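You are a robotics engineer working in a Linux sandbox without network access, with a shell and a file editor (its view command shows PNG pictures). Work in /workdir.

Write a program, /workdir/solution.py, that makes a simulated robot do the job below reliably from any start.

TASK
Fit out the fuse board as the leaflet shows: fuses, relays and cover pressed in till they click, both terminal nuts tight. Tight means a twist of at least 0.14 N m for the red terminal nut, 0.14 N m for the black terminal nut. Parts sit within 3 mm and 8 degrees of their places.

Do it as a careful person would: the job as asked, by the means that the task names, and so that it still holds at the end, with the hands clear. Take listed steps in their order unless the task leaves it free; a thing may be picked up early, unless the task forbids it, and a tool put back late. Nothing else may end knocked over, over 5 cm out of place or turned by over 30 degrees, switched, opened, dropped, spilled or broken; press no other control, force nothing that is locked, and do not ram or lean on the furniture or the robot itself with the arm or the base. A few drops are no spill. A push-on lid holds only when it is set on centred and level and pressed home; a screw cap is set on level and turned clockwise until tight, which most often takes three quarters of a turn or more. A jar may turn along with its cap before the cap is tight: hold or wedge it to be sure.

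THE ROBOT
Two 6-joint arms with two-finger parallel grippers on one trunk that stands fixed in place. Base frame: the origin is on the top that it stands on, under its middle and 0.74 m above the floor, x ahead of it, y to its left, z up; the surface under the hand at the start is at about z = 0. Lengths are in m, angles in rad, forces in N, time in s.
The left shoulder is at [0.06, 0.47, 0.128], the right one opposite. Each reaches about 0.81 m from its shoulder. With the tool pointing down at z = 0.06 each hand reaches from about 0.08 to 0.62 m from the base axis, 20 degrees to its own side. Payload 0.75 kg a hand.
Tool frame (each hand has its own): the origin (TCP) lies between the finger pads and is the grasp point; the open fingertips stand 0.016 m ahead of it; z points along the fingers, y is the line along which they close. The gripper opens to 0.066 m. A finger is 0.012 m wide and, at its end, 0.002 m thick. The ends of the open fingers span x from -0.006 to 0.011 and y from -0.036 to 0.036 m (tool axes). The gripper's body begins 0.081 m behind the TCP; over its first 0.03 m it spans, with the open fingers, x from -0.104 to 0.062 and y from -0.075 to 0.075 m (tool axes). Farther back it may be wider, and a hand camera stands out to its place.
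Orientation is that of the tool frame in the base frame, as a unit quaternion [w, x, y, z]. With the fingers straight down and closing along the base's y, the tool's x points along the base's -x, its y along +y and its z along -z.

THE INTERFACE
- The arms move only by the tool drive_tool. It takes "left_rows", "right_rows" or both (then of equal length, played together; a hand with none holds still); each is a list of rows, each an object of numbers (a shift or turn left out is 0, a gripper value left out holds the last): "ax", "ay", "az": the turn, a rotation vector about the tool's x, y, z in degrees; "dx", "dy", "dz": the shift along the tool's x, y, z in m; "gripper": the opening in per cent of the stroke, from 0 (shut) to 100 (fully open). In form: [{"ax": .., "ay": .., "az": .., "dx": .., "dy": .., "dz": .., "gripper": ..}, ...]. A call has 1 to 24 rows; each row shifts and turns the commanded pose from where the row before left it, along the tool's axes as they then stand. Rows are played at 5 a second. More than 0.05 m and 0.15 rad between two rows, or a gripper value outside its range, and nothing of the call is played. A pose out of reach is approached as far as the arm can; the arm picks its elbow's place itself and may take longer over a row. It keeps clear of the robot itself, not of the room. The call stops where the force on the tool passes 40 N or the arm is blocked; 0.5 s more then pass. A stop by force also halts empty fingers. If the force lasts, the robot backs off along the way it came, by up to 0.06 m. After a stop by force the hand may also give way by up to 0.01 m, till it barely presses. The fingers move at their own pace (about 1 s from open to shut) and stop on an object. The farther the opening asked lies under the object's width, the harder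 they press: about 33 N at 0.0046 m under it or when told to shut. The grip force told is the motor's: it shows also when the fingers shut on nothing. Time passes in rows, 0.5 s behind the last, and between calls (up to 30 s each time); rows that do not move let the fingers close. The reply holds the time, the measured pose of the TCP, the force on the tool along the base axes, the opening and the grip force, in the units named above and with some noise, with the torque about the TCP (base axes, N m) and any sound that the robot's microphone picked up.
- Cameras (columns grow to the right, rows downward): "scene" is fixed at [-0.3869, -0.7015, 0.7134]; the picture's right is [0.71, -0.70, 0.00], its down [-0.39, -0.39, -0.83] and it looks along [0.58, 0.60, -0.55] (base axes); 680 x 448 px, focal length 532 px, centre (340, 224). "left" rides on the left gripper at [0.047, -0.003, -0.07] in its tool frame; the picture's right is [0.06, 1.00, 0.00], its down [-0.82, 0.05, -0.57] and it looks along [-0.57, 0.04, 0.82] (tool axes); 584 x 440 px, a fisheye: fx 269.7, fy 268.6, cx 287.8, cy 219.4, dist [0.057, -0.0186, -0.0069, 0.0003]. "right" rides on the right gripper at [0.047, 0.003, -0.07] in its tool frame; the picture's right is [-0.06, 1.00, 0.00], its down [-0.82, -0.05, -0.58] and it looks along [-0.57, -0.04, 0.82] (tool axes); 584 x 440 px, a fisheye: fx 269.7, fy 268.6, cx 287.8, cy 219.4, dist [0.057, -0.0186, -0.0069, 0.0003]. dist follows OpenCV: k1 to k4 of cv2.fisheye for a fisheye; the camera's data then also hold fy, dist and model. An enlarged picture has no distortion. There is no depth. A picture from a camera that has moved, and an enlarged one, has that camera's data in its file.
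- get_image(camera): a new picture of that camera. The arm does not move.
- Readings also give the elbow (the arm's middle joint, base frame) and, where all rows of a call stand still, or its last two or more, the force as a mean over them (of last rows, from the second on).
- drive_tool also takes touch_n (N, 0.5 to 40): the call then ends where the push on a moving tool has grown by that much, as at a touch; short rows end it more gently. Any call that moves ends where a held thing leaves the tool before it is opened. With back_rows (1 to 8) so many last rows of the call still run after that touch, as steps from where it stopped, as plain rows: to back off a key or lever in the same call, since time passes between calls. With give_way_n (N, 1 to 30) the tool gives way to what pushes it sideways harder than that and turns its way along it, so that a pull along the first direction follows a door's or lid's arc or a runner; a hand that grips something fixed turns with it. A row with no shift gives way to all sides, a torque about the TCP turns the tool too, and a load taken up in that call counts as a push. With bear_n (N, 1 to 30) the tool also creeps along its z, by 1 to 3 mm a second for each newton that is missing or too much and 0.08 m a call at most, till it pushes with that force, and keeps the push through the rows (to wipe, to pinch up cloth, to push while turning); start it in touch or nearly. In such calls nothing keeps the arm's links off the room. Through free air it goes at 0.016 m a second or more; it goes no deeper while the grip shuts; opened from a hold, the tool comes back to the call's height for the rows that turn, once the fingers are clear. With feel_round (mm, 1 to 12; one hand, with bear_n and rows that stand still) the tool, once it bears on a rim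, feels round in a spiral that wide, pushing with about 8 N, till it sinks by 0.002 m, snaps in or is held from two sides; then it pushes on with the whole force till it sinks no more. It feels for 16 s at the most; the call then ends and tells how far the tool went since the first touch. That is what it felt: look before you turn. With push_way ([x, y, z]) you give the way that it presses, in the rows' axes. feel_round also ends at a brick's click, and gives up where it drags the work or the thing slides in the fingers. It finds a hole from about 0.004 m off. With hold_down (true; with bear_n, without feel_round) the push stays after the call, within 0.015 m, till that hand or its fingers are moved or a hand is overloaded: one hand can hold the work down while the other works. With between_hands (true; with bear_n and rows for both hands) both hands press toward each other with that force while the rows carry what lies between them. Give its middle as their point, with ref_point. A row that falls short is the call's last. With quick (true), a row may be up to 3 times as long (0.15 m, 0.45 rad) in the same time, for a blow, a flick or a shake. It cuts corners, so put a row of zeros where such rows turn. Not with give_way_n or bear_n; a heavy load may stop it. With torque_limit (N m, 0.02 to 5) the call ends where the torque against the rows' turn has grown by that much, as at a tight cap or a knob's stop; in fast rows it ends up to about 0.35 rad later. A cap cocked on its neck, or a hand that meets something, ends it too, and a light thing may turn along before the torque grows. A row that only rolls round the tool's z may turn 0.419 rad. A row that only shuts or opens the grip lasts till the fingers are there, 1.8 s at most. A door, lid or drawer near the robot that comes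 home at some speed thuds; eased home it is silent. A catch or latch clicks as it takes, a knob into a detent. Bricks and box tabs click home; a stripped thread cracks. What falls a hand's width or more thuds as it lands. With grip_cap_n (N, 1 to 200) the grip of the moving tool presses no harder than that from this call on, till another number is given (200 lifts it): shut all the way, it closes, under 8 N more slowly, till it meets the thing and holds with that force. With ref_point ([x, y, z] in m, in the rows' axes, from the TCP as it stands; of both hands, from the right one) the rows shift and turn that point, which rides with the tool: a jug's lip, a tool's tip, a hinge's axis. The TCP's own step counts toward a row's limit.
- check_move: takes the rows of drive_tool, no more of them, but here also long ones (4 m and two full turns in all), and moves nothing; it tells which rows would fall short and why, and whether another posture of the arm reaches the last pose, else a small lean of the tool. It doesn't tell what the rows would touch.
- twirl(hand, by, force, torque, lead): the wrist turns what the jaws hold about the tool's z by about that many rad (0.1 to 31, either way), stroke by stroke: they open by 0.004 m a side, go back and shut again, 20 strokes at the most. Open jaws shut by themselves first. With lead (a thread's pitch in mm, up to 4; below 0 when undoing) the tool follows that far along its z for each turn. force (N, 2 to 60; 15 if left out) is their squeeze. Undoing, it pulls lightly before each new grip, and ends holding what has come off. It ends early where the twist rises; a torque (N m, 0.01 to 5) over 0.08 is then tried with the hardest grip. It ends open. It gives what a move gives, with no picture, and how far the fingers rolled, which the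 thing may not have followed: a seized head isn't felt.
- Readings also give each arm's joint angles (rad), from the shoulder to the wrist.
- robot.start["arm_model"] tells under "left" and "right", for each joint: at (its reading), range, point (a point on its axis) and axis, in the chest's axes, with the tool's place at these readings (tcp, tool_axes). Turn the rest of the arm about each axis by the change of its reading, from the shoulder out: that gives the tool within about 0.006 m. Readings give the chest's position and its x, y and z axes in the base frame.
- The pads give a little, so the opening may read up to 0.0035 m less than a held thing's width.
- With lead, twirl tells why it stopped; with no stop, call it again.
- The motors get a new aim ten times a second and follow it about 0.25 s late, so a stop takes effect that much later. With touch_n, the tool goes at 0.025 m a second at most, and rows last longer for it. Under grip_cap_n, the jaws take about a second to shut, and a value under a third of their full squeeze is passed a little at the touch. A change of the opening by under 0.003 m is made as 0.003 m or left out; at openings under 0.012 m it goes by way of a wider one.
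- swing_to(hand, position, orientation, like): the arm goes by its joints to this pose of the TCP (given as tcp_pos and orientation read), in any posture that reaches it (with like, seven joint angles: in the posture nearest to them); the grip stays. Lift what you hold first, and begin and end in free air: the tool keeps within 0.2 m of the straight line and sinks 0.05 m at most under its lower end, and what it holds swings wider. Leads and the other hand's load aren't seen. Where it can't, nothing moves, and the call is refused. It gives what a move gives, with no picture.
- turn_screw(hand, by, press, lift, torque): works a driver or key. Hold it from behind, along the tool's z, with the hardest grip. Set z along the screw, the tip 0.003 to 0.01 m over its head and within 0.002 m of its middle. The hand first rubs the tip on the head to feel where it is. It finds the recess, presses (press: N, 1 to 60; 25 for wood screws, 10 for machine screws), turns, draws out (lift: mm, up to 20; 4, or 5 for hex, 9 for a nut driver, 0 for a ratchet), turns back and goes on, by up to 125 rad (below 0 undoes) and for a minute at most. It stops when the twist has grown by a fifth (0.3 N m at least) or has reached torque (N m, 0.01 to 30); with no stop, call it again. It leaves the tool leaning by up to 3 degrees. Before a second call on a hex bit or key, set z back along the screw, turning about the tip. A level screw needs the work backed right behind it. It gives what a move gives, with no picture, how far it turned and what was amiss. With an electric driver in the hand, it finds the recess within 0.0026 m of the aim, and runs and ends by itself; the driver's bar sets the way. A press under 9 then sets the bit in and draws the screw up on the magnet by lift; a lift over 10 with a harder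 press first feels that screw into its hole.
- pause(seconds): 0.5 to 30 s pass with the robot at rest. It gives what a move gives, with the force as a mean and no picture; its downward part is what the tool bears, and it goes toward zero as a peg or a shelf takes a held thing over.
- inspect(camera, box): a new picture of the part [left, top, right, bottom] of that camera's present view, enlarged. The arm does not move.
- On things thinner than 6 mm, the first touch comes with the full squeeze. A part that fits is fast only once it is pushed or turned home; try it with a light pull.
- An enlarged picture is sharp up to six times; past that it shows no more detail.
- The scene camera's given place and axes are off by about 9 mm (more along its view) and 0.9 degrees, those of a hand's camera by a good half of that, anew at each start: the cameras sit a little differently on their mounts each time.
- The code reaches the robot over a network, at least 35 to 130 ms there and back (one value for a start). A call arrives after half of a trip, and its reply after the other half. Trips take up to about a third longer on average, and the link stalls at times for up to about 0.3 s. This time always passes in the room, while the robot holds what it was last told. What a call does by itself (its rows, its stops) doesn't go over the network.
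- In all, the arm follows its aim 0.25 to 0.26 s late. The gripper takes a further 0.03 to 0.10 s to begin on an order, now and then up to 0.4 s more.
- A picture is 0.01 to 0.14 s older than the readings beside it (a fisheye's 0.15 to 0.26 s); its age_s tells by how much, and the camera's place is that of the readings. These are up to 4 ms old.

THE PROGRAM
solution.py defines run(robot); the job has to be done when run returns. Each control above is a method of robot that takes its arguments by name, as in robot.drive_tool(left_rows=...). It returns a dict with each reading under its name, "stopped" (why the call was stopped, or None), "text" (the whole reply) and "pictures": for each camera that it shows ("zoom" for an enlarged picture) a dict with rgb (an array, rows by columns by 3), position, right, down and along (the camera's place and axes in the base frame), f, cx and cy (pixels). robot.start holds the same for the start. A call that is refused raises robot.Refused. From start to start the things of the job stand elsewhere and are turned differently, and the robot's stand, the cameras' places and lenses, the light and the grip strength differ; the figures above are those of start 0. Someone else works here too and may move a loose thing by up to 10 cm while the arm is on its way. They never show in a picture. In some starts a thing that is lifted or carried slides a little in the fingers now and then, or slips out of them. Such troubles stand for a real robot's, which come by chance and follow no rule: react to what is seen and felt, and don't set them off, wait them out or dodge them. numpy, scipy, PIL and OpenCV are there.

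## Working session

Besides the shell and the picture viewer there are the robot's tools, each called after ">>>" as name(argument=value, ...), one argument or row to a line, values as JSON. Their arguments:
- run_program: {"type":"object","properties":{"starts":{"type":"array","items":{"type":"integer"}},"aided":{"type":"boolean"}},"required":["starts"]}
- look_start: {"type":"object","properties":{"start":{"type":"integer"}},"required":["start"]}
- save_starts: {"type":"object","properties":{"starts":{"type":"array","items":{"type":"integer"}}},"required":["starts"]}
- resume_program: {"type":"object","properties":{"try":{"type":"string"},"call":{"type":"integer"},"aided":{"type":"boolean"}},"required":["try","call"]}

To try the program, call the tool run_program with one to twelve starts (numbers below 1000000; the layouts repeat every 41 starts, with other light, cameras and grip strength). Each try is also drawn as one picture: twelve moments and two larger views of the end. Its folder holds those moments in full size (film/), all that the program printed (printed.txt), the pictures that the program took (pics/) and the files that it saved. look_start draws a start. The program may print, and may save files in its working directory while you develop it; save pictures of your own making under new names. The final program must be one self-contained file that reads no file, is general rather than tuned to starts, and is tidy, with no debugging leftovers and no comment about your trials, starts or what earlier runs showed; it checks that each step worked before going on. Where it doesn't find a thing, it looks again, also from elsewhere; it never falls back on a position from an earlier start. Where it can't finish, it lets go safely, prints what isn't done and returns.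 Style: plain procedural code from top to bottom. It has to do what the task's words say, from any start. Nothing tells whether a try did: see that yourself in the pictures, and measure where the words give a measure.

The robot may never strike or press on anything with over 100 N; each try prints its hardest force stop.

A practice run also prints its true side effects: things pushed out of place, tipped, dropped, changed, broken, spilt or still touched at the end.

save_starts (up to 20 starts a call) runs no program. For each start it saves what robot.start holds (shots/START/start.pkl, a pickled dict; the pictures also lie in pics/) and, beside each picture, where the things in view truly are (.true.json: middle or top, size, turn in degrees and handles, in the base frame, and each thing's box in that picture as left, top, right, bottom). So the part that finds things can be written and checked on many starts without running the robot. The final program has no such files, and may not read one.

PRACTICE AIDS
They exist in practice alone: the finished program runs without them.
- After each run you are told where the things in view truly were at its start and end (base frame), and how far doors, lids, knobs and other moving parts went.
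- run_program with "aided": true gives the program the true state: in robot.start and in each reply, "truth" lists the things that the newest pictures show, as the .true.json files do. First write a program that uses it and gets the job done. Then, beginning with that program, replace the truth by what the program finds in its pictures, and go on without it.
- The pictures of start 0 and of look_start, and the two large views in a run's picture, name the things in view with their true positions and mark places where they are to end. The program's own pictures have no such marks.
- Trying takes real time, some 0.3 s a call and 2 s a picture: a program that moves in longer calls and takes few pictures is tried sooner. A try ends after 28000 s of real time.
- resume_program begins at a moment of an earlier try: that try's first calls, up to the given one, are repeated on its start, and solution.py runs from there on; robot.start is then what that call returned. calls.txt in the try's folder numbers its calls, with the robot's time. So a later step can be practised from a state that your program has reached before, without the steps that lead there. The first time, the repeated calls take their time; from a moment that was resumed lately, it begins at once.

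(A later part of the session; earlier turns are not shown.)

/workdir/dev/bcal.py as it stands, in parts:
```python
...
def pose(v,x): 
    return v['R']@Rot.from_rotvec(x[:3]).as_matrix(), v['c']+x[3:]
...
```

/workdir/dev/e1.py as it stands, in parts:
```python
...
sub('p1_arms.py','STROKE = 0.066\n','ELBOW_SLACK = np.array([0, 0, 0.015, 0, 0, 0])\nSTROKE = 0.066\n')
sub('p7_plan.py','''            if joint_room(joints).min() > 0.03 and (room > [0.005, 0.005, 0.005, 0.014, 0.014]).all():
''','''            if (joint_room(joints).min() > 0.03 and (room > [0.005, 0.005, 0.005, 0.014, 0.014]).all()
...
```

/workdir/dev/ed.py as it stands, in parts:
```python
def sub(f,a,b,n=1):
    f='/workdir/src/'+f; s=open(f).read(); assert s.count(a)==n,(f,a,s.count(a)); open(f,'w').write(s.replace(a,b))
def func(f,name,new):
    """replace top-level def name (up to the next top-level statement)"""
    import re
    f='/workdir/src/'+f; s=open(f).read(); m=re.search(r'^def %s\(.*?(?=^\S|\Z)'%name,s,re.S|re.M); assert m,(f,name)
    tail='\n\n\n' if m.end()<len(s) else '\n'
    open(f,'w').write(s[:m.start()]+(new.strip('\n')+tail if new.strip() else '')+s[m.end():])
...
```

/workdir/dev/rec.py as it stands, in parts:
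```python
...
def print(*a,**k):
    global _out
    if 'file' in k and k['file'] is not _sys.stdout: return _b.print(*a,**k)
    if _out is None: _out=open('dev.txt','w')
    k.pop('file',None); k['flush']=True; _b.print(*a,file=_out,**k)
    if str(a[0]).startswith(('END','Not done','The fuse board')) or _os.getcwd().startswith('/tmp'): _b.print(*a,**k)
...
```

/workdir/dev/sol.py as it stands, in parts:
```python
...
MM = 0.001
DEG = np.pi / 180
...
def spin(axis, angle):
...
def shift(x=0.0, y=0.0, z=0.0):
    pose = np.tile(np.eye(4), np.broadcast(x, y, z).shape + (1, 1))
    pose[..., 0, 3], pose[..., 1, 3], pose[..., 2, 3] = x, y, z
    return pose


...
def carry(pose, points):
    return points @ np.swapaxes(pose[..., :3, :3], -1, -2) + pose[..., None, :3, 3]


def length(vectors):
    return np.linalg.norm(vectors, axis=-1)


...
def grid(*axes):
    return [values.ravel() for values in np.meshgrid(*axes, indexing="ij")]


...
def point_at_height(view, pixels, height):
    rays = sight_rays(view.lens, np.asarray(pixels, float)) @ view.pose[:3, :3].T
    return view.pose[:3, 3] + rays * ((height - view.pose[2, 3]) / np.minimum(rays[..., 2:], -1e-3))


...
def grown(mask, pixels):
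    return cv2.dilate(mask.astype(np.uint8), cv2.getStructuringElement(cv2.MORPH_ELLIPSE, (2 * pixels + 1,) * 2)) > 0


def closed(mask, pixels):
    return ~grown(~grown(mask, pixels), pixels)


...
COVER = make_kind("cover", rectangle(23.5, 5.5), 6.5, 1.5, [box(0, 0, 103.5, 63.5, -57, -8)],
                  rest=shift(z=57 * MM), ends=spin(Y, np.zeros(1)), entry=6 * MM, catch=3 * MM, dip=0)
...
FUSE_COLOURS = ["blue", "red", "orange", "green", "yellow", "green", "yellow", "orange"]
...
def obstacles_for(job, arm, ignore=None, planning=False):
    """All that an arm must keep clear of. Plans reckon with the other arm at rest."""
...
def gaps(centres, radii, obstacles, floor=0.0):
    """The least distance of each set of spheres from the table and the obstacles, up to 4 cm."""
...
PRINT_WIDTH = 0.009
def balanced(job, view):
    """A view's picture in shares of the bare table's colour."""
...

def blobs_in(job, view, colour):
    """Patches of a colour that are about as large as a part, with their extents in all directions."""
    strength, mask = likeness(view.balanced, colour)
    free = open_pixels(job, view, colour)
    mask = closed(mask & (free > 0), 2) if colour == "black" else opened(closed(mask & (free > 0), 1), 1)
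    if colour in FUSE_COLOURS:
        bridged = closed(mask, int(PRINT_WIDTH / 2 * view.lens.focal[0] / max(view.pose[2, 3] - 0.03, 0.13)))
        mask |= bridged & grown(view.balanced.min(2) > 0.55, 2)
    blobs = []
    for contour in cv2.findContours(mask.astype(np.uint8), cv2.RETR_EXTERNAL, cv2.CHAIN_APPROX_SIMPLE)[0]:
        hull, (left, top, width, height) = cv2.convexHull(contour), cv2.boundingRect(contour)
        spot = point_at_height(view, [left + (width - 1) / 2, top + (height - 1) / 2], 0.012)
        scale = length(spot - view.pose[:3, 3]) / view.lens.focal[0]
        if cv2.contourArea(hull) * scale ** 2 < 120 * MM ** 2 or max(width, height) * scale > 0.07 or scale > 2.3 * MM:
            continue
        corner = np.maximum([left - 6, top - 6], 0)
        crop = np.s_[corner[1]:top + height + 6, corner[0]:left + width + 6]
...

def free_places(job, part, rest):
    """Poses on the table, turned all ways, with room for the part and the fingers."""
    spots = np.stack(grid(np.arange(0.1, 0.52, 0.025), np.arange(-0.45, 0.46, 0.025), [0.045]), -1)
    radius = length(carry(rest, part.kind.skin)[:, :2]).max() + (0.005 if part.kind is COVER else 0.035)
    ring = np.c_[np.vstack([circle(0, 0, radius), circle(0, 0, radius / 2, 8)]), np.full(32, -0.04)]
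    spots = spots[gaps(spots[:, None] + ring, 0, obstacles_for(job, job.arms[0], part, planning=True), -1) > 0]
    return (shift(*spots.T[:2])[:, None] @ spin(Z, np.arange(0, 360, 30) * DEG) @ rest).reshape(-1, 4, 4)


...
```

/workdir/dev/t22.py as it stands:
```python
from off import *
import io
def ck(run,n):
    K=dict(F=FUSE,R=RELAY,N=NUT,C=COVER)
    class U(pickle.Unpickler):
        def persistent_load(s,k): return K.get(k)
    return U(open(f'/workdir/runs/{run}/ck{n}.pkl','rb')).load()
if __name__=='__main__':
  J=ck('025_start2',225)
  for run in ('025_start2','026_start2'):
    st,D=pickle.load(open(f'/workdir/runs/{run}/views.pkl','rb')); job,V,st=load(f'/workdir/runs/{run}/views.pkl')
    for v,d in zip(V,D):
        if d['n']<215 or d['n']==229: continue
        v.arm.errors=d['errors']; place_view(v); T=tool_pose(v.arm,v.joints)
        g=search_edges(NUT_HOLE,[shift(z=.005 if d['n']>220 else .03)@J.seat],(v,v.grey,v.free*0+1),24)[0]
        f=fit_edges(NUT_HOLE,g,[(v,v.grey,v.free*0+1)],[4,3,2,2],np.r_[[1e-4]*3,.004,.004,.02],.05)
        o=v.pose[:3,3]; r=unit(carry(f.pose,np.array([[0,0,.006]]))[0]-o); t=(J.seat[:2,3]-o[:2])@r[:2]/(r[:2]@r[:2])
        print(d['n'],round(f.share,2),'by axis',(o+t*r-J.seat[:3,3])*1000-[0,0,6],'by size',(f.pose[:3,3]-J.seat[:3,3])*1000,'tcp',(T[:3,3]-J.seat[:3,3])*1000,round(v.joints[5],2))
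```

```bash
cd /workdir/src; cat p8*.py
```

```text
# ---------------------------------------------------------------- handling a part

def refit(job, view, part, guess, free, spread, axes, reach):
    """Measure a part in one view, starting from a guess at its pose. None if it does not show."""
    view.balanced = balanced(job, view)
    model, image = part.kind.model, outline_image(view, part.colour)
    coarse = view, np.maximum(image, -0.25), free
    if part.kind is NUT and unit(view.pose[:3, 3] - guess[:3, 3]) @ guess[:3, 2] > 0.6:
        model, image, spread = NUT_HOLE, view.grey, spread * [0.01, 0.01, 0.01, 1, 1, 0.1]
        coarse = view, image, free
    fits = [fit_edges(model, start, [coarse], [5, 4, 3, 2, 2], spread, 0.05, axes)
            for start in [guess, *search_edges(model, [guess], coarse, reach)]]
    best = max(fits, key=lambda fit: fit.share)
    fit = fit_edges(model, best.pose, [(view, image, free)], [2.5, 2, 1.5], spread, 0.05, axes)
    return fit if fit.share > 0.4 else None


def refit_standing(job, arm, part):
    """Measure a part that stands or lies before the hand."""
    view = look(arm)
    fit = refit(job, view, part, part.pose, view.free, np.r_[0.01, 0.01, 0.04, 0.003, 0.003, 0.002], np.eye(4), 24)
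    if fit is None:
        raise Setback("it is not where it was")
    return fit.pose


def holds(arm):
    return arm.held is not None and abs(arm.width + MM - held_width(arm.held.kind, inverse(arm.in_hand))) < 3.5 * MM


def measure_in_hand(job, arm, view):
    """Find how far the held part has slid between the fingers."""
    if not holds(arm):
        raise Setback("it has slipped out of the fingers")
    tool, cover = tool_pose(arm, view.joints), arm.held.kind is COVER
    free = view.free if cover else np.ones_like(view.free)
    for pitch, reach, share in ((0.02 if cover else 0.004, 12, 0.55), (0.02, 28, 0.7)):
        fit = refit(job, view, arm.held, tool @ arm.in_hand, free, np.r_[0.01, pitch, 0.01, 0.004, 0.0005, 0.004], tool, reach)
        if fit is not None and fit.share > share:
            arm.in_hand = inverse(tool) @ fit.pose
            return fit
    return None


def has_turned(job, arm, view, play):
    """Whether a held fuse shows more than so many pixels beyond the outline that it should have."""
    outline, coloured = np.zeros(view.grey.shape, np.uint8), likeness(view.balanced, arm.held.colour)[1].astype(np.uint8)
    paint_solid(outline, view, tool_pose(arm, view.joints) @ arm.in_hand, FUSE.solids[0], 1, 0)
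    for part in job.parts:
        if part is not arm.held and part.pose is not None:
            paint_solid(coloured, view, part.pose, part.kind.solids[0], 0, 4)
    return coloured[grown(outline, play + 4) & ~grown(outline, play)].mean() > 0.14


def pick_up(job, plan):
    arm, part = plan.arm, plan.part
    use(job, arm)
    travel(job, arm, solve_joints(arm, part.pose @ plan.grip @ shift(z=-APPROACH)), plan.opening)
    part.failed_grips.append(part.pose @ plan.grip)
    part.pose = refit_standing(job, arm, part)
    play = np.clip(0.4 * plan.room, 0.7, 2) * MM
    for back, tolerance in ((0.015, play), (0.006, 2 * play), (0, 0.8 * MM)):
        glide(arm, part.pose @ plan.grip @ shift(z=-back), tolerance=tolerance)
        grip = inverse(part.pose) @ tool_pose(arm)
        if apart(grip, plan.grip @ shift(z=-back))[0] > 0.0045:
            raise Setback("something is in the fingers' way")
    set_fingers(arm, 0)
    arm.held, arm.plan, arm.in_hand = part, plan, inverse(plan.grip) @ shift(*(plan.grip - grip)[:3, 3])
    arm.in_hand[1, 3] = inverse(plan.grip)[1, 3]
    if not holds(arm):
        raise Setback("the fingers did not get it")
    rise(arm, 0.04)
    measure_in_hand(job, arm, look(arm))


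def has_room(job, arm, tool):
    """Whether the hand, with the fingers as they are, can be at this pose."""
    joints, obstacles, fingers = solve_joints(arm, tool[None]), obstacles_for(job, arm), finger_spheres(arm.width)
    return (joint_room(joints)[0] > -0.03 and clearance(arm, joints, arm.width, obstacles, fingers=False)[0] > 0.004
            and gaps(carry(tool, fingers[:, :3])[None], fingers[:, 3], obstacles)[0] > -MM)


def let_go(arm):
    arm.held.pose, arm.held = tool_pose(arm) @ arm.in_hand, None
    set_fingers(arm, arm.width + 0.007)
    rise(arm, 0.04)


def set_down(job, arm, place):
    """Set the held part down at a place; if it has slid in the fingers, as nearly so as the hand can."""
    planned = place @ arm.plan.grip
    travel(job, arm, solve_joints(arm, shift(z=0.03) @ planned))
    measure_in_hand(job, arm, look(arm))
    tool = place @ inverse(arm.in_hand)
    if not has_room(job, arm, tool):
        sunk = carry(place, arm.held.kind.skin)[:, 2].min() - carry(planned, load_of(arm))[:, 2].min()
        tool = shift(z=max(sunk, 0)) @ planned
    glide(arm, shift(z=0.004) @ tool)
    creep(arm, shift(z=-0.0005) @ tool)
    let_go(arm)


def locate(job, part):
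    if part.pose is None:
        search(job, [part], [], part.last_place)
    if part.pose is not None:
        examine(job, part)
    if part.pose is None:
        raise Lost("it is not to be seen")


def fetch(job, part):
    """Get a part into a hand, first setting it down elsewhere if need be. Returns the plan for fitting it.

    The tilt of a fuse that leans on something is not known well enough, so such a fuse is laid flat first.
    """
    for _ in range(5):
        plan = direct = plan_fitting(job, part, part.pose)
        leaning = part.kind is FUSE and not part.flat
        if direct is None or direct.room < 2 or direct.cost > 10 or part.failed_grips or leaning:
            other = plan_setting_down(job, part)
            plan = other if direct is None or other and other.cost + (-4 if leaning else 2) < direct.cost else direct
        if plan is None:
            raise Setback("the fingers cannot get at it")
        pick_up(job, plan)
        if plan is direct:
            return plan
        set_down(job, plan.arm, plan.goal)
        part.failed_grips = []
        locate(job, part)
    raise Setback("no grip brings it to its place")


# ---------------------------------------------------------------- pressing a part in

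def latched(arm):
    """How many parts have been heard to click in and stay in."""
    return sum(sound.count("snap") - sound.count("pop") for sound in arm.sounds)


def sight_seat(job, arm, seat, play):
    """Look at the held part and the board. Returns the seat as seen; where little of the board shows, it is only slid a little."""
    view = look(arm)
    measure_in_hand(job, arm, view)
    if arm.held.kind is FUSE and has_turned(job, arm, view, play):
        raise Setback("it has turned in the fingers")
    fit = fit_board(job, view) or fit_edges(BOARD, job.board, [board_shot(job, view)], [6, 5, 4, 3, 2, 2, 1.5],
                                            np.r_[[0.004] * 3, 0.003, 0.003, 0.001])
    return (fit.pose if fit.share > 0.62 and fit.matched > 30 else job.board) @ inverse(job.board) @ seat


def line_up(job, arm, seat, height, tolerance=np.inf):
    """Hold the part over its seat. Returns the seat as seen."""
    seen = sight_seat(job, arm, seat, 3)
    if not has_room(job, arm, seat @ inverse(arm.in_hand)):
        raise Setback("it has slid too far in the fingers")
    glide(arm, shift(z=height) @ seen @ inverse(arm.in_hand), tolerance=tolerance)
    return seen


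def height_over(arm, seat):
    return (inverse(seat) @ tool_pose(arm) @ arm.in_hand)[2, 3]


def has_entered(arm, seat, height):
    """Whether the held part is centred on a seat and has sunk into it, to less than some height."""
    return length((tool_pose(arm) @ arm.in_hand - seat)[:2, 3]) < 0.004 and -0.004 < height_over(arm, seat) < height


def feel_round(arm):
    """Let the arm feel for the opening under the part that it holds, and take the push off again."""
    rows, down = arm.name + "_rows", [float(value) for value in -tool_pose(arm)[2, :3]]
    take_readings(arm, arm.robot.drive_tool(**{rows: [{"dz": 0.0}] * 2}, bear_n=9, feel_round=4, push_way=down))
    if not arm.stopped:
        nudge = dict(zip(("dx", "dy", "dz"), (0.002 * value for value in down)))
        take_readings(arm, arm.robot.drive_tool(**{rows: [nudge] * 6}, touch_n=0.5))
    arm.aim = arm.joints


def press_home(arm, depth, forces):
    """Push the tool down by some depth, and then harder and harder, until something clicks or it sinks too far."""
    before, goal = latched(arm), shift(z=-max(depth, 0)) @ tool_pose(arm)
    path = straight(arm, goal, step=0.003)
    aims = led_aims(arm, path)
    for force in forces:
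        lead = push_lead(arm, path[-1], np.array([0, 0, -force]))
        if not drive(arm, aims + [path[-1] + lead] * 2, pace=0.25) or latched(arm) > before or tool_pose(arm)[2, 3] < goal[2, 3] - 0.003:
            break
        aims = []
    drive(arm, [arm.joints], pace=0.4)


def put_in(job, arm, seat):
    """Bring the held part into its seat. Tells whether it has clicked; if not, it stands there and wants a push or a turn."""
    kind = arm.held.kind
    travel(job, arm, solve_joints(arm, shift(z=kind.entry + 0.022) @ seat @ arm.plan.grip))
    for _ in range(3):
        line_up(job, arm, seat, kind.entry + 0.007)
        seen = line_up(job, arm, seat, kind.entry + 0.0025, 0.9 * MM)
        before = latched(arm)
        creep(arm, shift(z=kind.dip) @ seen @ inverse(arm.in_hand))
        if latched(arm) <= before and height_over(arm, seen) > kind.catch:
            feel_round(arm)
        if latched(arm) <= before and has_entered(arm, seen, kind.catch + MM if kind is FUSE or kind is NUT else 0.006):
            if kind is NUT:
                return False
            press_home(arm, height_over(arm, seen), (11, 15) if kind is FUSE else (11, 17, 23, 29))
            if latched(arm) <= before and kind is FUSE and has_entered(arm, sight_seat(job, arm, seat, 8), 0.008):
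                return False
        if latched(arm) > before:
            return True
        creep(arm, shift(z=kind.entry + 0.016 - height_over(arm, seen)) @ tool_pose(arm))
    raise Setback("it does not go in")


def stands_in_seat(job, part):
    off = (inverse(seats(job, part)[0]) @ part.pose)[:3]
    return part.kind is not NUT and length(off[:2, 3]) < 0.004 and abs(off[2, 2]) > 0.95 and -0.004 < off[2, 3] < 0.009


def press_with_fingertips(job, part):
    """Press on a part that stands in its seat. It counts as fitted once it clicks."""
    before, seat = latched(job.arms[0]), seats(job, part)[0]
    yaws = job.board_place[2] + np.arange(2) * np.pi + (part.kind is COVER) * np.pi / 2
    tools = shift(*seat[:3, 3] + [0, 0, part.kind.half[2] + 0.011]) @ spin(Z, yaws) @ spin(Y, np.pi) @ shift(*-PAD_END)
    arm, joints = min(((arm, joints) for arm in job.arms for joints in solve_joints(arm, tools)), key=lambda option: posture_cost(option[1]))
    use(job, arm)
    travel(job, arm, joints - 0.07 * np.eye(6)[1])
    set_fingers(arm, 0.01)
    glide(arm, tool_pose(arm, joints), tolerance=MM)
    press_home(arm, (tool_pose(arm) - tools[0])[2, 3] + 0.011, (11, 17, 23, 29))
    if latched(arm) > before:
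        part.pose, part.fitted = seat, True
    rise(arm, 0.04)


# ---------------------------------------------------------------- tightening a nut

WRIST_TURN = 2.7
NUT_TURNS = 4.5


def roll_to(arm, angle, **options):
    """Turn the wrist alone. Tells whether it got there without a stop."""
    return drive(arm, [np.r_[arm.aim[:5], angle]], **options)


def grip_nut(arm, stud, roll, inward):
    """Grip a nut on its stud anew, with the wrist at this angle and the nut so far inward on the pads."""
    set_fingers(arm, 0.036)
    joints = solve_joints(arm, shift(*stud) @ shift(z=0.0095) @ spin(Y, np.pi))
    joints[5] = roll
    follow(arm, [joints])
    glide(arm, tool_pose(arm, joints) @ shift(x=-inward), tolerance=1.3 * MM)
    set_fingers(arm, 0)
    if not holds(arm):
        raise Setback("it is not on its stud")


def twist_home(arm):
    """Turn a gripped nut on in small steps. Tells whether it bears a twist well over the one asked for."""
    twists = []
    for _ in range(12):
        roll_to(arm, arm.aim[5] + 0.06)
        twists.append(arm.twist)
        if len(twists) > 2 and np.mean(twists[-3:]) > 0.29:
            break
    roll_to(arm, arm.joints[5])
    return np.mean(twists[-3:]) > 0.21 and holds(arm)


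def screw_down(arm, seat):
    """Run the held nut down its stud, stroke by stroke, and tighten it. One that jams high up is eased back."""
    stud, turned = np.r_[(tool_pose(arm) @ arm.in_hand)[:2, 3], seat[2, 3]], 0
    drive(arm, [arm.joints + push_lead(arm, arm.joints, np.array([0, 0, -4.0]))])
    for _ in range(16):
        start = arm.joints[5]
        free = roll_to(arm, WRIST_TURN, torque_limit=0.12)
        turned += arm.joints[5] - start
        if not free:
            grip_nut(arm, stud, 0, 0.0025)
            if twist_home(arm):
                if turned > NUT_TURNS * 2 * np.pi:
                    return
                roll_to(arm, -WRIST_TURN)
                turned -= WRIST_TURN
        grip_nut(arm, stud, -WRIST_TURN, 0)
    raise Setback("it does not get tight")
```

```bash
cd /workdir/dev; python3 build.py >/dev/null; cat build.py; cat ed.py; cat t69.py; cat t60.py; cat t59.py | head -60; cat xf.py
```

```text
import glob,sys,os
# build.py [tail.py]: solution.py = src/p*.py (+ a dev tail); also dev/sol.py without the tail
src=''.join(open(f).read() for f in sorted(glob.glob('/workdir/src/p*.py')))
open('/workdir/dev/sol.py','w').write(src)
if len(sys.argv)>1 and sys.argv[1]=='lib': sys.exit()
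tail=''.join('\n\n'+open('/workdir/dev/'+f).read() for f in sys.argv[1:])
open('/workdir/solution.py','w').write(src+tail); print(len((src+tail).splitlines()),'lines')
def sub(f,a,b,n=1):
    f='/workdir/src/'+f; s=open(f).read(); assert s.count(a)==n,(f,a,s.count(a)); open(f,'w').write(s.replace(a,b))
def func(f,name,new):
    """replace top-level def name (up to the next top-level statement)"""
    import re
    f='/workdir/src/'+f; s=open(f).read(); m=re.search(r'^def %s\(.*?(?=^\S|\Z)'%name,s,re.S|re.M); assert m,(f,name)
    tail='\n\n\n' if m.end()<len(s) else '\n'
    open(f,'w').write(s[:m.start()]+(new.strip('\n')+tail if new.strip() else '')+s[m.end():])
def app(f,t): open('/workdir/src/'+f,'a').write(t)
"""crops of the last two views of each exam after a drop, with the believed pose"""
from t60 import *
def cases(runs,kinds):
  for run in runs:
    st,D=pickle.load(open(f'/workdir/runs/{run}/views.pkl','rb')); D={d['n']:d for d in D}
    L=[l.split() for l in open(f'/workdir/runs/{run}/dev.txt')]; drop=None
    drops=[int(w[1].split('@')[0]) for w in L if w and w[0]=='DROP']; done=set()
    for c,i,n,pos in exams(run):
        d=[x for x in drops if x<c][-1:] 
        if i not in kinds or not d or c-d[0]>6 or i in done: continue
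        done.add(i); J=ck(run,c); ns=[m for m in D if c<m<=n and D[m]['tag']=='glance'][-3:]
        for m in ns: J.arms[D[m]['arm']=='right'].errors=D[m]['errors']
        yield run,n,J,J.parts[i],pos,[view_of(run,m,J) for m in ns]
RUNS=['041_start%d'%s for s in (38,39,42,44,45,49,51,54)]
if __name__=='__main__':
  ims=[]
  for run,n,J,p,pos,V in cases(RUNS,[int(a) for a in sys.argv[1:]]):
    B=[b for v in V for b in blobs_in(J,v,p.colour) if length(np.cross(b.ray,pos-b.spot))<.02]; G=group_blobs(B)
    r=identify(J,p.colour,G[0]) if G else None
    print(run,n,p.colour,pos*1000,r and (meeting_point(G[0])[2]*1000,r.pose[2,:4]*[1,1,1,1000],round(r.misfit,2),round(r.sureness,3)))
    for v in V[-2:]:
        im,o=crop(v,shift(*pos),44,3)
        for s in r.kind.solids[1:] if r else (): wire(im,v,r.pose,s,(255,0,255),3,o)
        cv2.putText(im,f'{run[-2:]} {n}',(3,16),0,.55,(0,255,255),2); ims.append(im)
  sheet(ims,6)
"""old vs new identification on the examine views"""
from t37 import *
import sol_old,re
def exams(run):
    part=None
    for l in open(f'/workdir/runs/{run}/dev.txt'):
        w=l.split()
        if w[0]=='CK': c=int(w[1])
        if w[0]=='PART': part=int(w[1])
        if w[0]=='exam' and 'array' in l: yield c,part,int(w[1].split('@')[0]),np.array([float(x) for x in l.split('[')[1].split(']')[0].split(',')])*MM
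if __name__=='__main__':
  for run in sys.argv[1:]:
    st,D=pickle.load(open(f'/workdir/runs/{run}/views.pkl','rb')); D={d['n']:d for d in D}
    for c,i,n,pos in exams(run):
        J=ck(run,c); p=J.parts[i]
        if p.colour in('black','cream','clear'): continue
        ns=[m for m in D if c<m<=n and D[m]['tag']=='glance'][-2:]
        for m in ns: J.arms[D[m]['arm']=='right'].errors=D[m]['errors']
        V=[view_of(run,m,J) for m in ns]; out=[]
        for f in (sol_old.blobs_in,blobs_in):
            B=[b for v in V for b in f(J,v,p.colour) if length(np.cross(b.ray,pos-b.spot))<.02]; G=group_blobs(B)
            r=identify(J,p.colour,G[0]) if G else None
            out.append(r)
        if out[0] and out[1]:
            d,a=length(out[0].pose[:3,3]-out[1].pose[:3,3]),np.arccos(np.clip(out[0].pose[:3,2]@out[1].pose[:3,2],-1,1))
            if d>.3*MM or a>2*DEG or abs(out[0].misfit-out[1].misfit)>.05: print(run,n,p.colour,round(d/MM,1),round(a/DEG),[round(float(o.misfit),2) for o in out])
        else: print(run,n,p.colour,out[0] is None,out[1] is None)
from t37 import *
run='039_start26'; J=ck(run,326); ims=[]; P=J.board@shift(*np.array(J.parts[3].seat)*MM); print(P[:3,3])
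for n in [328,330,420,338]:
    v=view_of(run,n,J); im,o=crop(v,P,50,4)
    for b in blobs_in(J,v,'green'):
        for d,e,w in zip(DIRECTIONS,b.extents,b.whole):
            c=(d*(e-d@o)+.5)*4; t=d[::-1]*[1,-1]*600
            if w and length(b.spot-P[:3,3])<.06: cv2.line(im,tuple((c+t).astype(int)),tuple((c-t).astype(int)),(0,255,255),1)
    s,m=likeness(v.balanced,'green'); fr=open_pixels(J,v,'green')
    v2=Record(**{**vars(v),'rgb':np.dstack([fr*120,m*255,np.clip(s,0,1)*255]).astype(np.float32)}); ims+=[im,crop(v2,P,50,4)[0]]
sheet(ims,4)
# dev: drop each chosen part once, part way along its first carry
_follow=follow; _dropped=set(); _rng=np.random.default_rng()
def follow(arm,path,opening=None,pace=1.0,in_air=True):
    if arm.held is not None and id(arm.held) not in _dropped and _sys._getframe(1).f_code.co_name=='travel':
        _dropped.add(id(arm.held)); P=np.array([arm.joints,*path]); s=np.r_[0,np.cumsum(effort(P[:-1],P[1:]))]; t=_rng.uniform(.15,1)*s[-1]
        _follow(arm,[*P[1:][s[1:]<t],np.array([np.interp(t,s,c) for c in P.T])])
        print('DROP',_n(),(tool_pose(arm)@arm.in_hand)[:3,3]*1000); set_fingers(arm,arm.width+.01); set_fingers(arm,0)
        raise Setback('the held thing left the tool')
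    return _follow(arm,path,opening,pace,in_air)
def _run(robot):
    job=make_job(robot); persist(job,'look',lambda:search(job,job.parts,survey(job)),3)
    for i in (int(_rng.integers(4)),4+int(_rng.integers(4)),8,9,10,11):
        part=job.parts[i]; ok=persist(job,name_of(part),lambda:part.fitted or fit_part(job,part),5); print('RESULT',name_of(part),ok)
        if any(a.held for a in job.arms): break
    print('Not done:',[name_of(job.parts[i]) for i in range(13) if id(job.parts[i]) in _dropped and not job.parts[i].fitted])
```

```bash
cd /workdir/dev; cat rec.py; cat xd.py; cat t37.py; cat brief.py; ls ../runs | tail -30; du -sh ../runs; df -h /workdir | tail -1
```

```text
import pickle as _pk, time as _tm, os as _os, sys as _sys
np.set_printoptions(precision=2,suppress=True,linewidth=200,legacy="1.25")
_KINDS=dict(F=FUSE,R=RELAY,N=NUT,C=COVER); _V=[]
import builtins as _b
_out=None
def print(*a,**k):
    global _out
    if 'file' in k and k['file'] is not _sys.stdout: return _b.print(*a,**k)
    if _out is None: _out=open('dev.txt','w')
    k.pop('file',None); k['flush']=True; _b.print(*a,file=_out,**k)
    if str(a[0]).startswith(('END','Not done','The fuse board')) or _os.getcwd().startswith('/tmp'): _b.print(*a,**k)
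class Rec:
    """dev: logs every call and reply"""
    def __init__(s,robot,n=0): s._r=robot; s.start=robot.start; s.Refused=robot.Refused; s.t=0; s.n=n; s.f=open('log.txt','w'); s.zooms=[]
    def __getattr__(s,n):
        f=getattr(s._r,n)
        def g(**kw):
            s.n+=1; r=f(**kw); s.t=r.get('t',s.t)
            h='right' if 'right_rows' in kw or 'right' in (kw.get('hand'),kw.get('camera')) else 'left'
            fr=_sys._getframe(1); who=[]
            while fr and len(who)<6: who.append(fr.f_code.co_name); fr=fr.f_back
            odd=[l for l in r['text'].split('\n') if not l.startswith(('t:','left_','right_','left joints','right joints','chest','stops so'))] if n!='get_image' else ''
            if n=='check_move': odd=r['text'][:150]
            print(s.n,s.t,n,h,'<'.join(w for w in who if w not in('drive','follow','<module>')),{k:(len(v) if 'rows' in k else v) for k,v in kw.items()},*[r.get(h+k,'') for k in('_tcp_pos','_wrist_force','_wrist_torque','_grip_width')],odd,file=s.f,flush=True)
            return r
        return g
def pack(v): return dict(arm=v.arm.name,joints=v.joints,width=v.width,lens=v.lens)
_look=look
def look(arm):
    v=_look(arm); _V.append(dict(pack(v),n=arm.robot.n,tag=_sys._getframe(1).f_code.co_name,errors=arm.errors.copy(),held=arm.held and (arm.held.colour,arm.held.kind.name),in_hand=arm.in_hand)); return v
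def tw(p): return to_twist(p)*np.repeat([57.3,1000],3)
def dump_views(robot): _pk.dump((dict(robot.start),_V),open('views.pkl','wb'))
class _P(_pk.Pickler):
    def persistent_id(s,o):
        if isinstance(o,Rec): return 'robot'
        if isinstance(o,Record):
            if hasattr(o,'rgb'): return 'view'
            for k,v in _KINDS.items():
                if o is v: return k
def checkpoint(job,note=''):
    n=job.arms[0].robot.n; _P(open(f'ck{n}.pkl','wb')).dump(job); print('CK',n,note)
def restore(robot,run,n):
    robot=Rec(robot,n)
    class U(_pk.Unpickler):
        def persistent_load(s,k): return robot if k=='robot' else None if k=='view' else _KINDS[k]
    return robot,U(open(f'/workdir/runs/{run}/ck{n}.pkl','rb')).load()
import traceback as _tb
def _wrap(name,before=None,after=None):
    f=globals()[name]
    def g(*a,**k):
        if before: before(*a,**k)
        t0=_tm.process_time(); r=f(*a,**k); g.dt=_tm.process_time()-t0
        if after: after(r,*a,**k)
        return r
    globals()[name]=g
_J=Record()
def _n(): return f'{_J.job.robot.n}@{_J.job.robot.t:.0f}'
def _st(arm,k):
    if getattr(_J,'seen',None) is not None: print('   ',k,_n(),tw(inverse(_J.seen@spin(Z,0))@tool_pose(arm)@arm.in_hand),latched(arm),str(arm.stopped)[:60] if arm.stopped else '')
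_wrap('make_job',None,lambda r,*a:setattr(_J,'job',r))
_wrap('fit_part',lambda job,p:(checkpoint(job),print('PART',job.parts.index(p) if 0 else [q is p for q in job.parts].index(True),p.colour,p.kind.name,_n())))
_wrap('examine',None,lambda r,job,p:print('  exam',_n(),None if p.pose is None else (p.pose[:3,3]*1000,'zaxis',p.pose[:3,2],'sure',round(p.sureness,2),'flat',p.flat)))
_wrap('search',None,lambda r,job,w,v,c=None:print('  search',_n(),len(_V),'missing',[p.colour+p.kind.name for p in job.parts if p.pose is None]))
_wrap('plan_setting_down',None,lambda r,job,p:print('  stage',r and tw(r.goal),'cpu %.0f'%plan_setting_down.dt))
_wrap('pick_up',lambda job,pl:print('  pick',_n(),pl.arm.name,'cost %.1f'%pl.cost,tw(pl.grip),round(pl.opening,3)),lambda r,job,pl:print('    refit',tw(inverse(pl.start)@pl.part.pose),'w',pl.arm.width))
_wrap('measure_in_hand',lambda job,arm,v:setattr(_J,'h',arm.in_hand),lambda r,job,arm,v:print('    inhand',_n(),r and round(r.share,2),tw(inverse(_J.h)@arm.in_hand)))
_wrap('line_up',None,lambda r,job,arm,seat,h,t=None:(setattr(_J,'seen',r),t and (print('    board',(r-seat)[:3,3]*1000),_st(arm,'lined'))))
_wrap('creep',None,lambda r,arm,g:_sys._getframe(2).f_code.co_name=='put_in' and _st(arm,'crept'))
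_wrap('feel_round',None,lambda r,arm:_st(arm,'felt'))
_wrap('press_home',None,lambda r,arm,d,f:arm.held and _st(arm,'pressed'))
_wrap('press_with_fingertips',None,lambda r,job,p:print('TIPS',_n(),p.fitted))
_wrap('twist_home',None,lambda r,arm:print('    twist',_n(),r))
_wrap('free_hands',lambda job:(print('  RECOVER',_n())))
_M=[]
def _d0(arm,aims,*a,**k): _J.d=dict(arm=arm.name,j0=arm.joints.copy(),aim0=arm.aim.copy(),aims=np.array(aims),who=[_sys._getframe(i).f_code.co_name for i in range(2,6)],held=arm.held is not None,errors=arm.errors.copy())
_wrap('drive',_d0,lambda r,arm,*a,**k:_M.append(dict(_J.d,n=arm.robot.n,j1=arm.joints.copy(),ok=r,bearing=arm.bearing)))
_run=run
def run(robot):
    robot=Rec(robot)
    try: _run(robot)
    finally:
        dump_views(robot); _pk.dump(_M,open('moves.pkl','wb')); L=open('log.txt').read()
        print('END t',robot.t,'calls',robot.n,'pics',len(_V),{k:L.count(k) for k in('thud','pop','crack','left the tool','snap')},'setbacks',open('dev.txt').read().count('Setback'),'MB',__import__('resource').getrusage(0).ru_maxrss//1024,'cpu %.0f'%_tm.process_time())
from pv import *
from t22 import ck
def wire(im,v,pose,solid,col,sc,o):
    C=box_corners(solid); u=(pixels_of(v,carry(pose,C))-o+.5)*sc
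    for i in range(8):
        for j in range(i):
            if (C[i]!=C[j]).sum()==1: cv2.line(im,tuple((u[i]*16).astype(int)),tuple((u[j]*16).astype(int)),col,1,16,4)
def crop(v,P,r=60,sc=3):
    o=pixels_of(v,P[None,:3,3])[0].astype(int)-r
    im=np.pad(bgr(v,.8),((200,200),(200,200),(0,0)))[o[1]+200:o[1]+200+2*r,o[0]+200:o[0]+200+2*r]
    return cv2.resize(im,None,fx=sc,fy=sc,interpolation=cv2.INTER_CUBIC),o
if __name__=='__main__':
  run='033_start23'; J=ck(run,387); p=J.parts[5]; print(p.pose); ims=[]
  for n in [n for n in pics(run) if 357<n<420][:8]:
    v=view_of(run,n,J); im,o=crop(v,p.pose)
    for s in FUSE.solids: wire(im,v,p.pose,s,(255,0,255),3,o)
    for s in RACK_SOLIDS: wire(im,v,J.board,s,(255,100,0),3,o)
    ims.append(im)
  sheet(ims,3,sc=1.3)
import sys,re
for d in sys.argv[1:]:
    print('==',d)
    import os
    for l in open(f'/workdir/runs/{d}/'+('dev.txt' if os.path.exists(f'/workdir/runs/{d}/dev.txt') else 'printed.txt')):
        l=l.rstrip(); w=l.split()
        if not w: continue
        if w[0]=='PART': print('\n'+' '.join(w[1:]),end=' ')
        elif w[0]=='stage': print('stage(cpu%s)'%w[-1],end=' ')
        elif w[0]=='pick': print(w[2][0]+w[4],end=' ')
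        elif w[0]=='felt': print('felt',end=' ')
        elif w[0]=='twist': print('twist',w[-1],end=' ')
        elif w[0]=='search': print('search',l.split('missing')[1],end=' ')
        elif w[0]=='inhand':
            v=[float(x) for x in l.split('[')[1].split(']')[0].split()]
            if abs(v[1])>3 or max(map(abs,v[3:]))>2.5: print('SLID',w[1],w[2],[round(x) for x in v],end=' ')
        elif w[0] not in('CK','exam','refit','board','lined','crept','pressed','RECOVER'): print('\n   ',l[:170],end=' ')
    print()
038_start11
038_start15
038_start16
038_start17
038_start8
038_start9
039_start18
039_start19
039_start20
039_start21
039_start22
039_start24
039_start25
039_start26
040_start27
040_start28
040_start30
040_start31
040_start32
040_start33
040_start34
040_start35
041_start38
041_start39
041_start42
041_start44
041_start45
041_start49
041_start51
041_start54
4.5G	../runs
/dev/vda        252G  7.5G   74G  10% /
```

```bash
cd /workdir/dev; cp sol.py sol_old.py; python3 - <<'E'
from ed import *
sub('p6_parts.py','''    if colour in FUSE_COLOURS:
        bridged = closed(mask, int(PRINT_WIDTH / 2 * view.lens.focal[0] / max(view.pose[2, 3] - 0.03, 0.13)))
        mask |= bridged & grown(view.balanced.min(2) > 0.55, 2)
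''','''    if colour in FUSE_COLOURS:
        mask |= print_on(view, mask)
''')
sub('p6_parts.py','''def blobs_in(job, view, colour):''','''def print_on(view, mask):
    """The white print between patches of a fuse's colour, where they are together no larger than one fuse."""
    between = closed(mask, int(PRINT_WIDTH / 2 * view.lens.focal[0] / max(view.pose[2, 3] - 0.03, 0.13)))
    between &= grown(view.balanced.min(2) > 0.55, 2)
    _, labels, stats, middles = cv2.connectedComponentsWithStats((mask | between).astype(np.uint8))
    scales = length(point_at_height(view, middles, 0.012) - view.pose[:3, 3]) / view.lens.focal[0]
    return between & (stats[:, cv2.CC_STAT_AREA] * scales ** 2 < 900 * MM ** 2)[labels]


def blobs_in(job, view, colour):''')
func('p7_plan.py','free_places','''def free_places(job, part, rest):
    """Poses on the table, turned all ways, with room for the part and the fingers."""
    spots = np.stack(grid(np.arange(0.1, 0.52, 0.025), np.arange(-0.45, 0.46, 0.025), [0.005]), -1)
    radius = length(carry(rest, part.kind.skin)[:, :2]).max() + (0.005 if part.kind is COVER else 0.03)
    spots = spots[gaps(spots[:, None], radius, obstacles_for(job, job.arms[0], part, planning=True), -1) > 0]
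    return (shift(*spots.T[:2])[:, None] @ spin(Z, np.arange(0, 360, 30) * DEG) @ rest).reshape(-1, 4, 4)
''')
E
python3 build.py lib; cat > t72.py <<'E'
from t37 import *
import sol_old,glob,re
for run in ['040_start%d'%s for s in (27,28,30,31,32,33,34,35)]+['041_start54']:
    cks=sorted(int(re.findall(r'ck(\d+)',f)[0]) for f in glob.glob(f'/workdir/runs/{run}/ck*.pkl'))
    J=ck(run,cks[0]); out=[]
    for i in (0,8,10,12):
        p=J.parts[i]
        if p.pose is None: continue
        out.append((len(sol_old.free_places(J,p,p.kind.rest))//12,len(free_places(J,p,p.kind.rest))//12))
    print(run,out)
E
timeout 500 python3 t72.py; timeout 400 python3 t60.py 039_start26 039_start20 039_start18
```

```text
040_start27 [(144, 139), (168, 172), (178, 185), (133, 116)]
040_start28 [(137, 117), (163, 168), (174, 184), (119, 57)]
040_start30 [(125, 118), (120, 120), (120, 128), (87, 49)]
040_start31 [(214, 204), (231, 233), (236, 234), (123, 90)]
040_start32 [(115, 114), (145, 145), (128, 133), (62, 51)]
040_start33 [(116, 117), (156, 151), (157, 154), (89, 66)]
040_start34 [(166, 142), (184, 181), (171, 168), (80, 21)]
040_start35 [(158, 140), (170, 176), (170, 180), (126, 87)]
041_start54 [(179, 160), (209, 205), (200, 195), (82, 36)]
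039_start18 293 green 3.5 135 [1.95, 2.13]
```

```bash
cd /workdir/dev; timeout 560 python3 t69.py 8 9
```

```text
041_start38 262 cream [129.15 -11.54  11.  ] (np.float64(10.252428842044358), array([-0., -1., -0., 11.]), np.float64(1.01), np.float64(0.082))
041_start38 544 black [400.25 -58.4   23.  ] None
041_start39 237 cream [ 383.2  -110.31   44.15] (np.float64(43.39740197164321), array([ 0.04, -0.74,  0.67, 44.24]), np.float64(1.77), np.float64(0.0))
041_start39 516 black [474.16 109.37  13.  ] (np.float64(12.31048709893853), array([-0.,  0., -1., 13.]), np.float64(1.05), np.float64(0.007))
041_start42 239 cream [463.62 183.88  11.  ] (np.float64(12.105449405780503), array([-0.,  1.,  0., 11.]), np.float64(0.87), np.float64(0.065))
041_start44 596 cream [228.35 -86.22  11.  ] (np.float64(13.815229899839016), array([-0., -1., -0., 11.]), np.float64(0.97), np.float64(0.079))
041_start44 653 black [492.55 372.88  11.  ] (np.float64(11.151360072060948), array([-0.,  1.,  0., 11.]), np.float64(1.38), np.float64(0.101))
041_start45 413 cream [280.34 -93.53  54.28] (np.float64(55.21538931369509), array([-0.04, -1.  , -0.04, 54.51]), np.float64(1.39), np.float64(0.019))
041_start49 275 cream [ 381.8  -139.64   52.3 ] (np.float64(50.78457676324636), array([ 0.5 ,  0.66, -0.56, 52.15]), np.float64(1.72), np.float64(0.0))
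041_start49 445 black [ 245.12 -194.01   14.  ] (np.float64(11.963436884642201), array([ 1., -0., -0., 14.]), np.float64(1.01), np.float64(0.007))
041_start51 232 cream [213.12  37.25  14.  ] (np.float64(14.577809688330293), array([ 1., -0.,  0., 14.]), np.float64(1.07), np.float64(0.12))
041_start51 332 black [444.71 537.65  14.  ] (np.float64(11.116664940565192), array([ 1., -0., -0., 14.]), np.float64(1.11), np.float64(0.003))
041_start54 336 black [ 519.96 -163.37   23.  ] (np.float64(14.561457026062245), array([ 0.,  0.,  1., 23.]), np.float64(0.6), np.float64(0.204))
```

View /workdir/view/a.png

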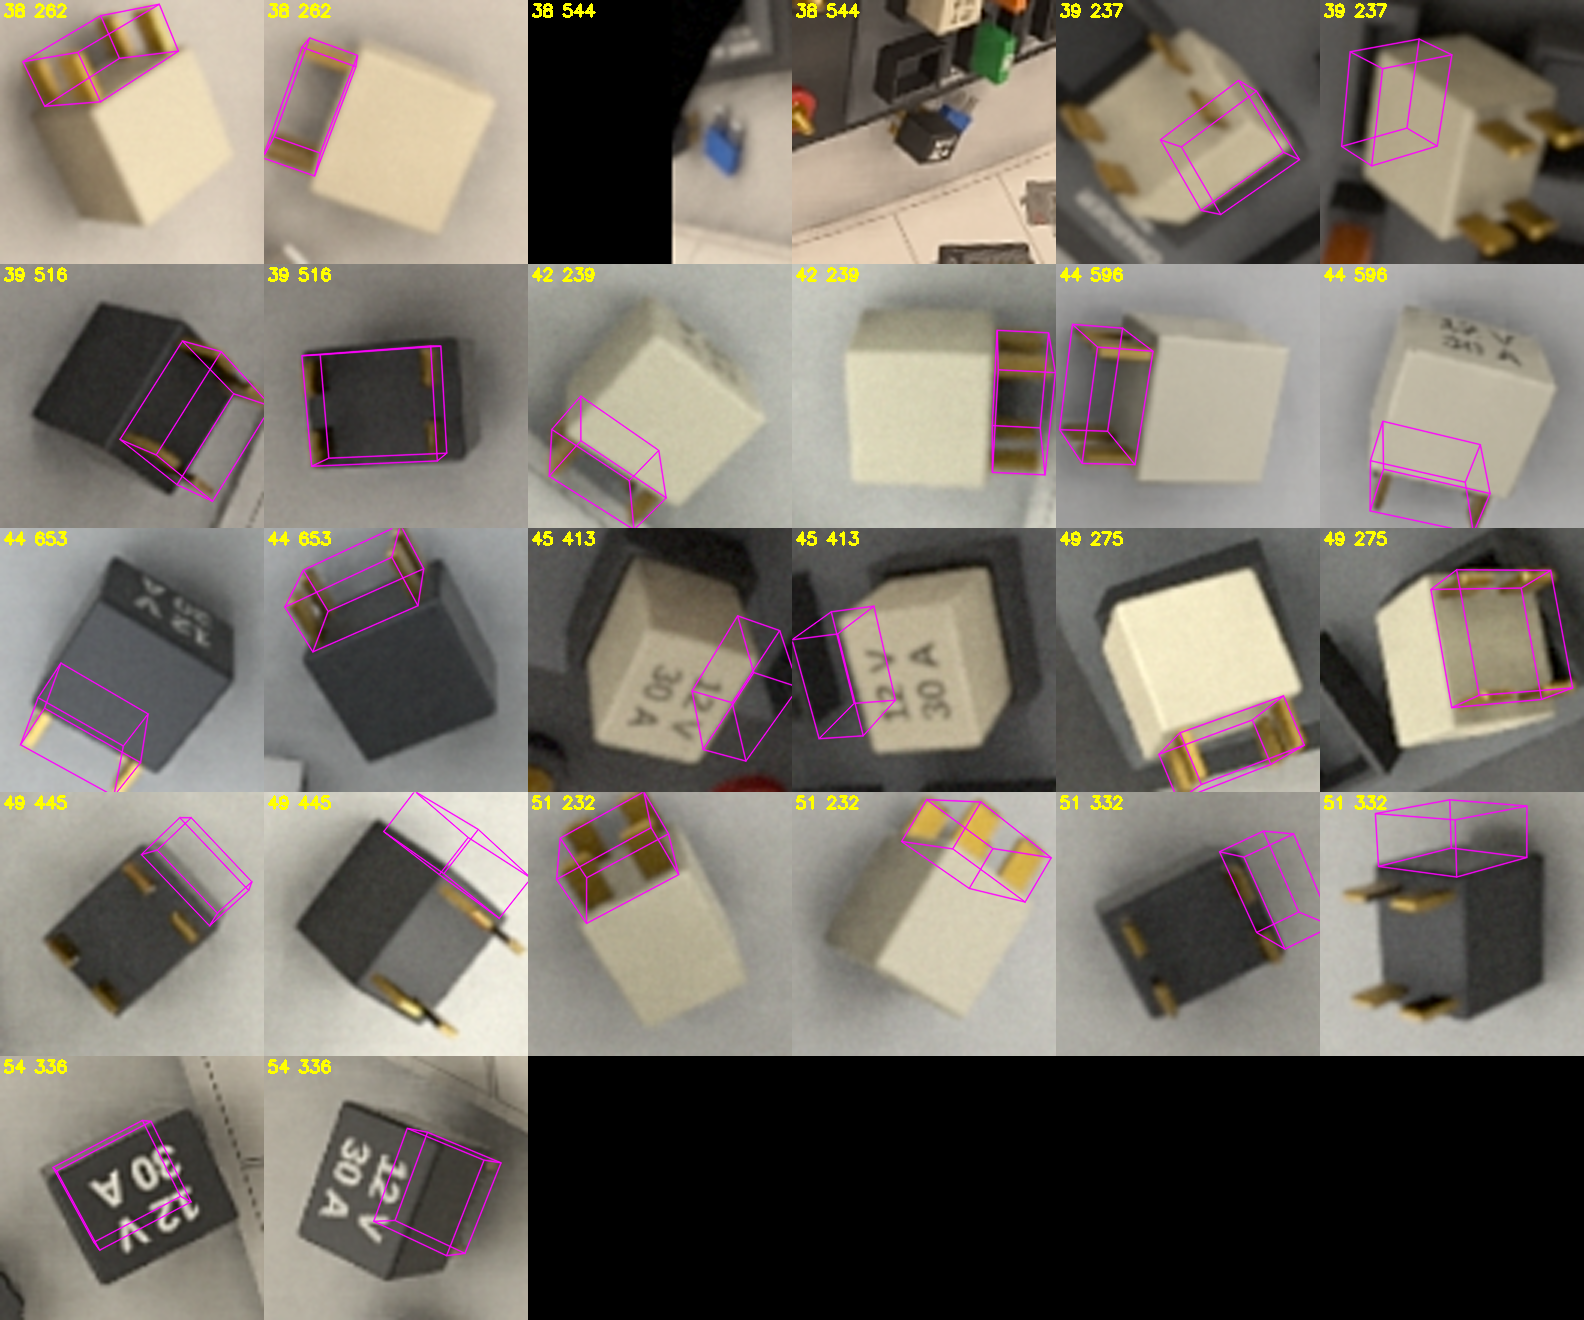

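```bash
cd /workdir/dev; python3 build.py rec.py xd.py; rm -rf /tmp/src_042; cp -r ../src /tmp/src_042
```

```text
2007 lines
```

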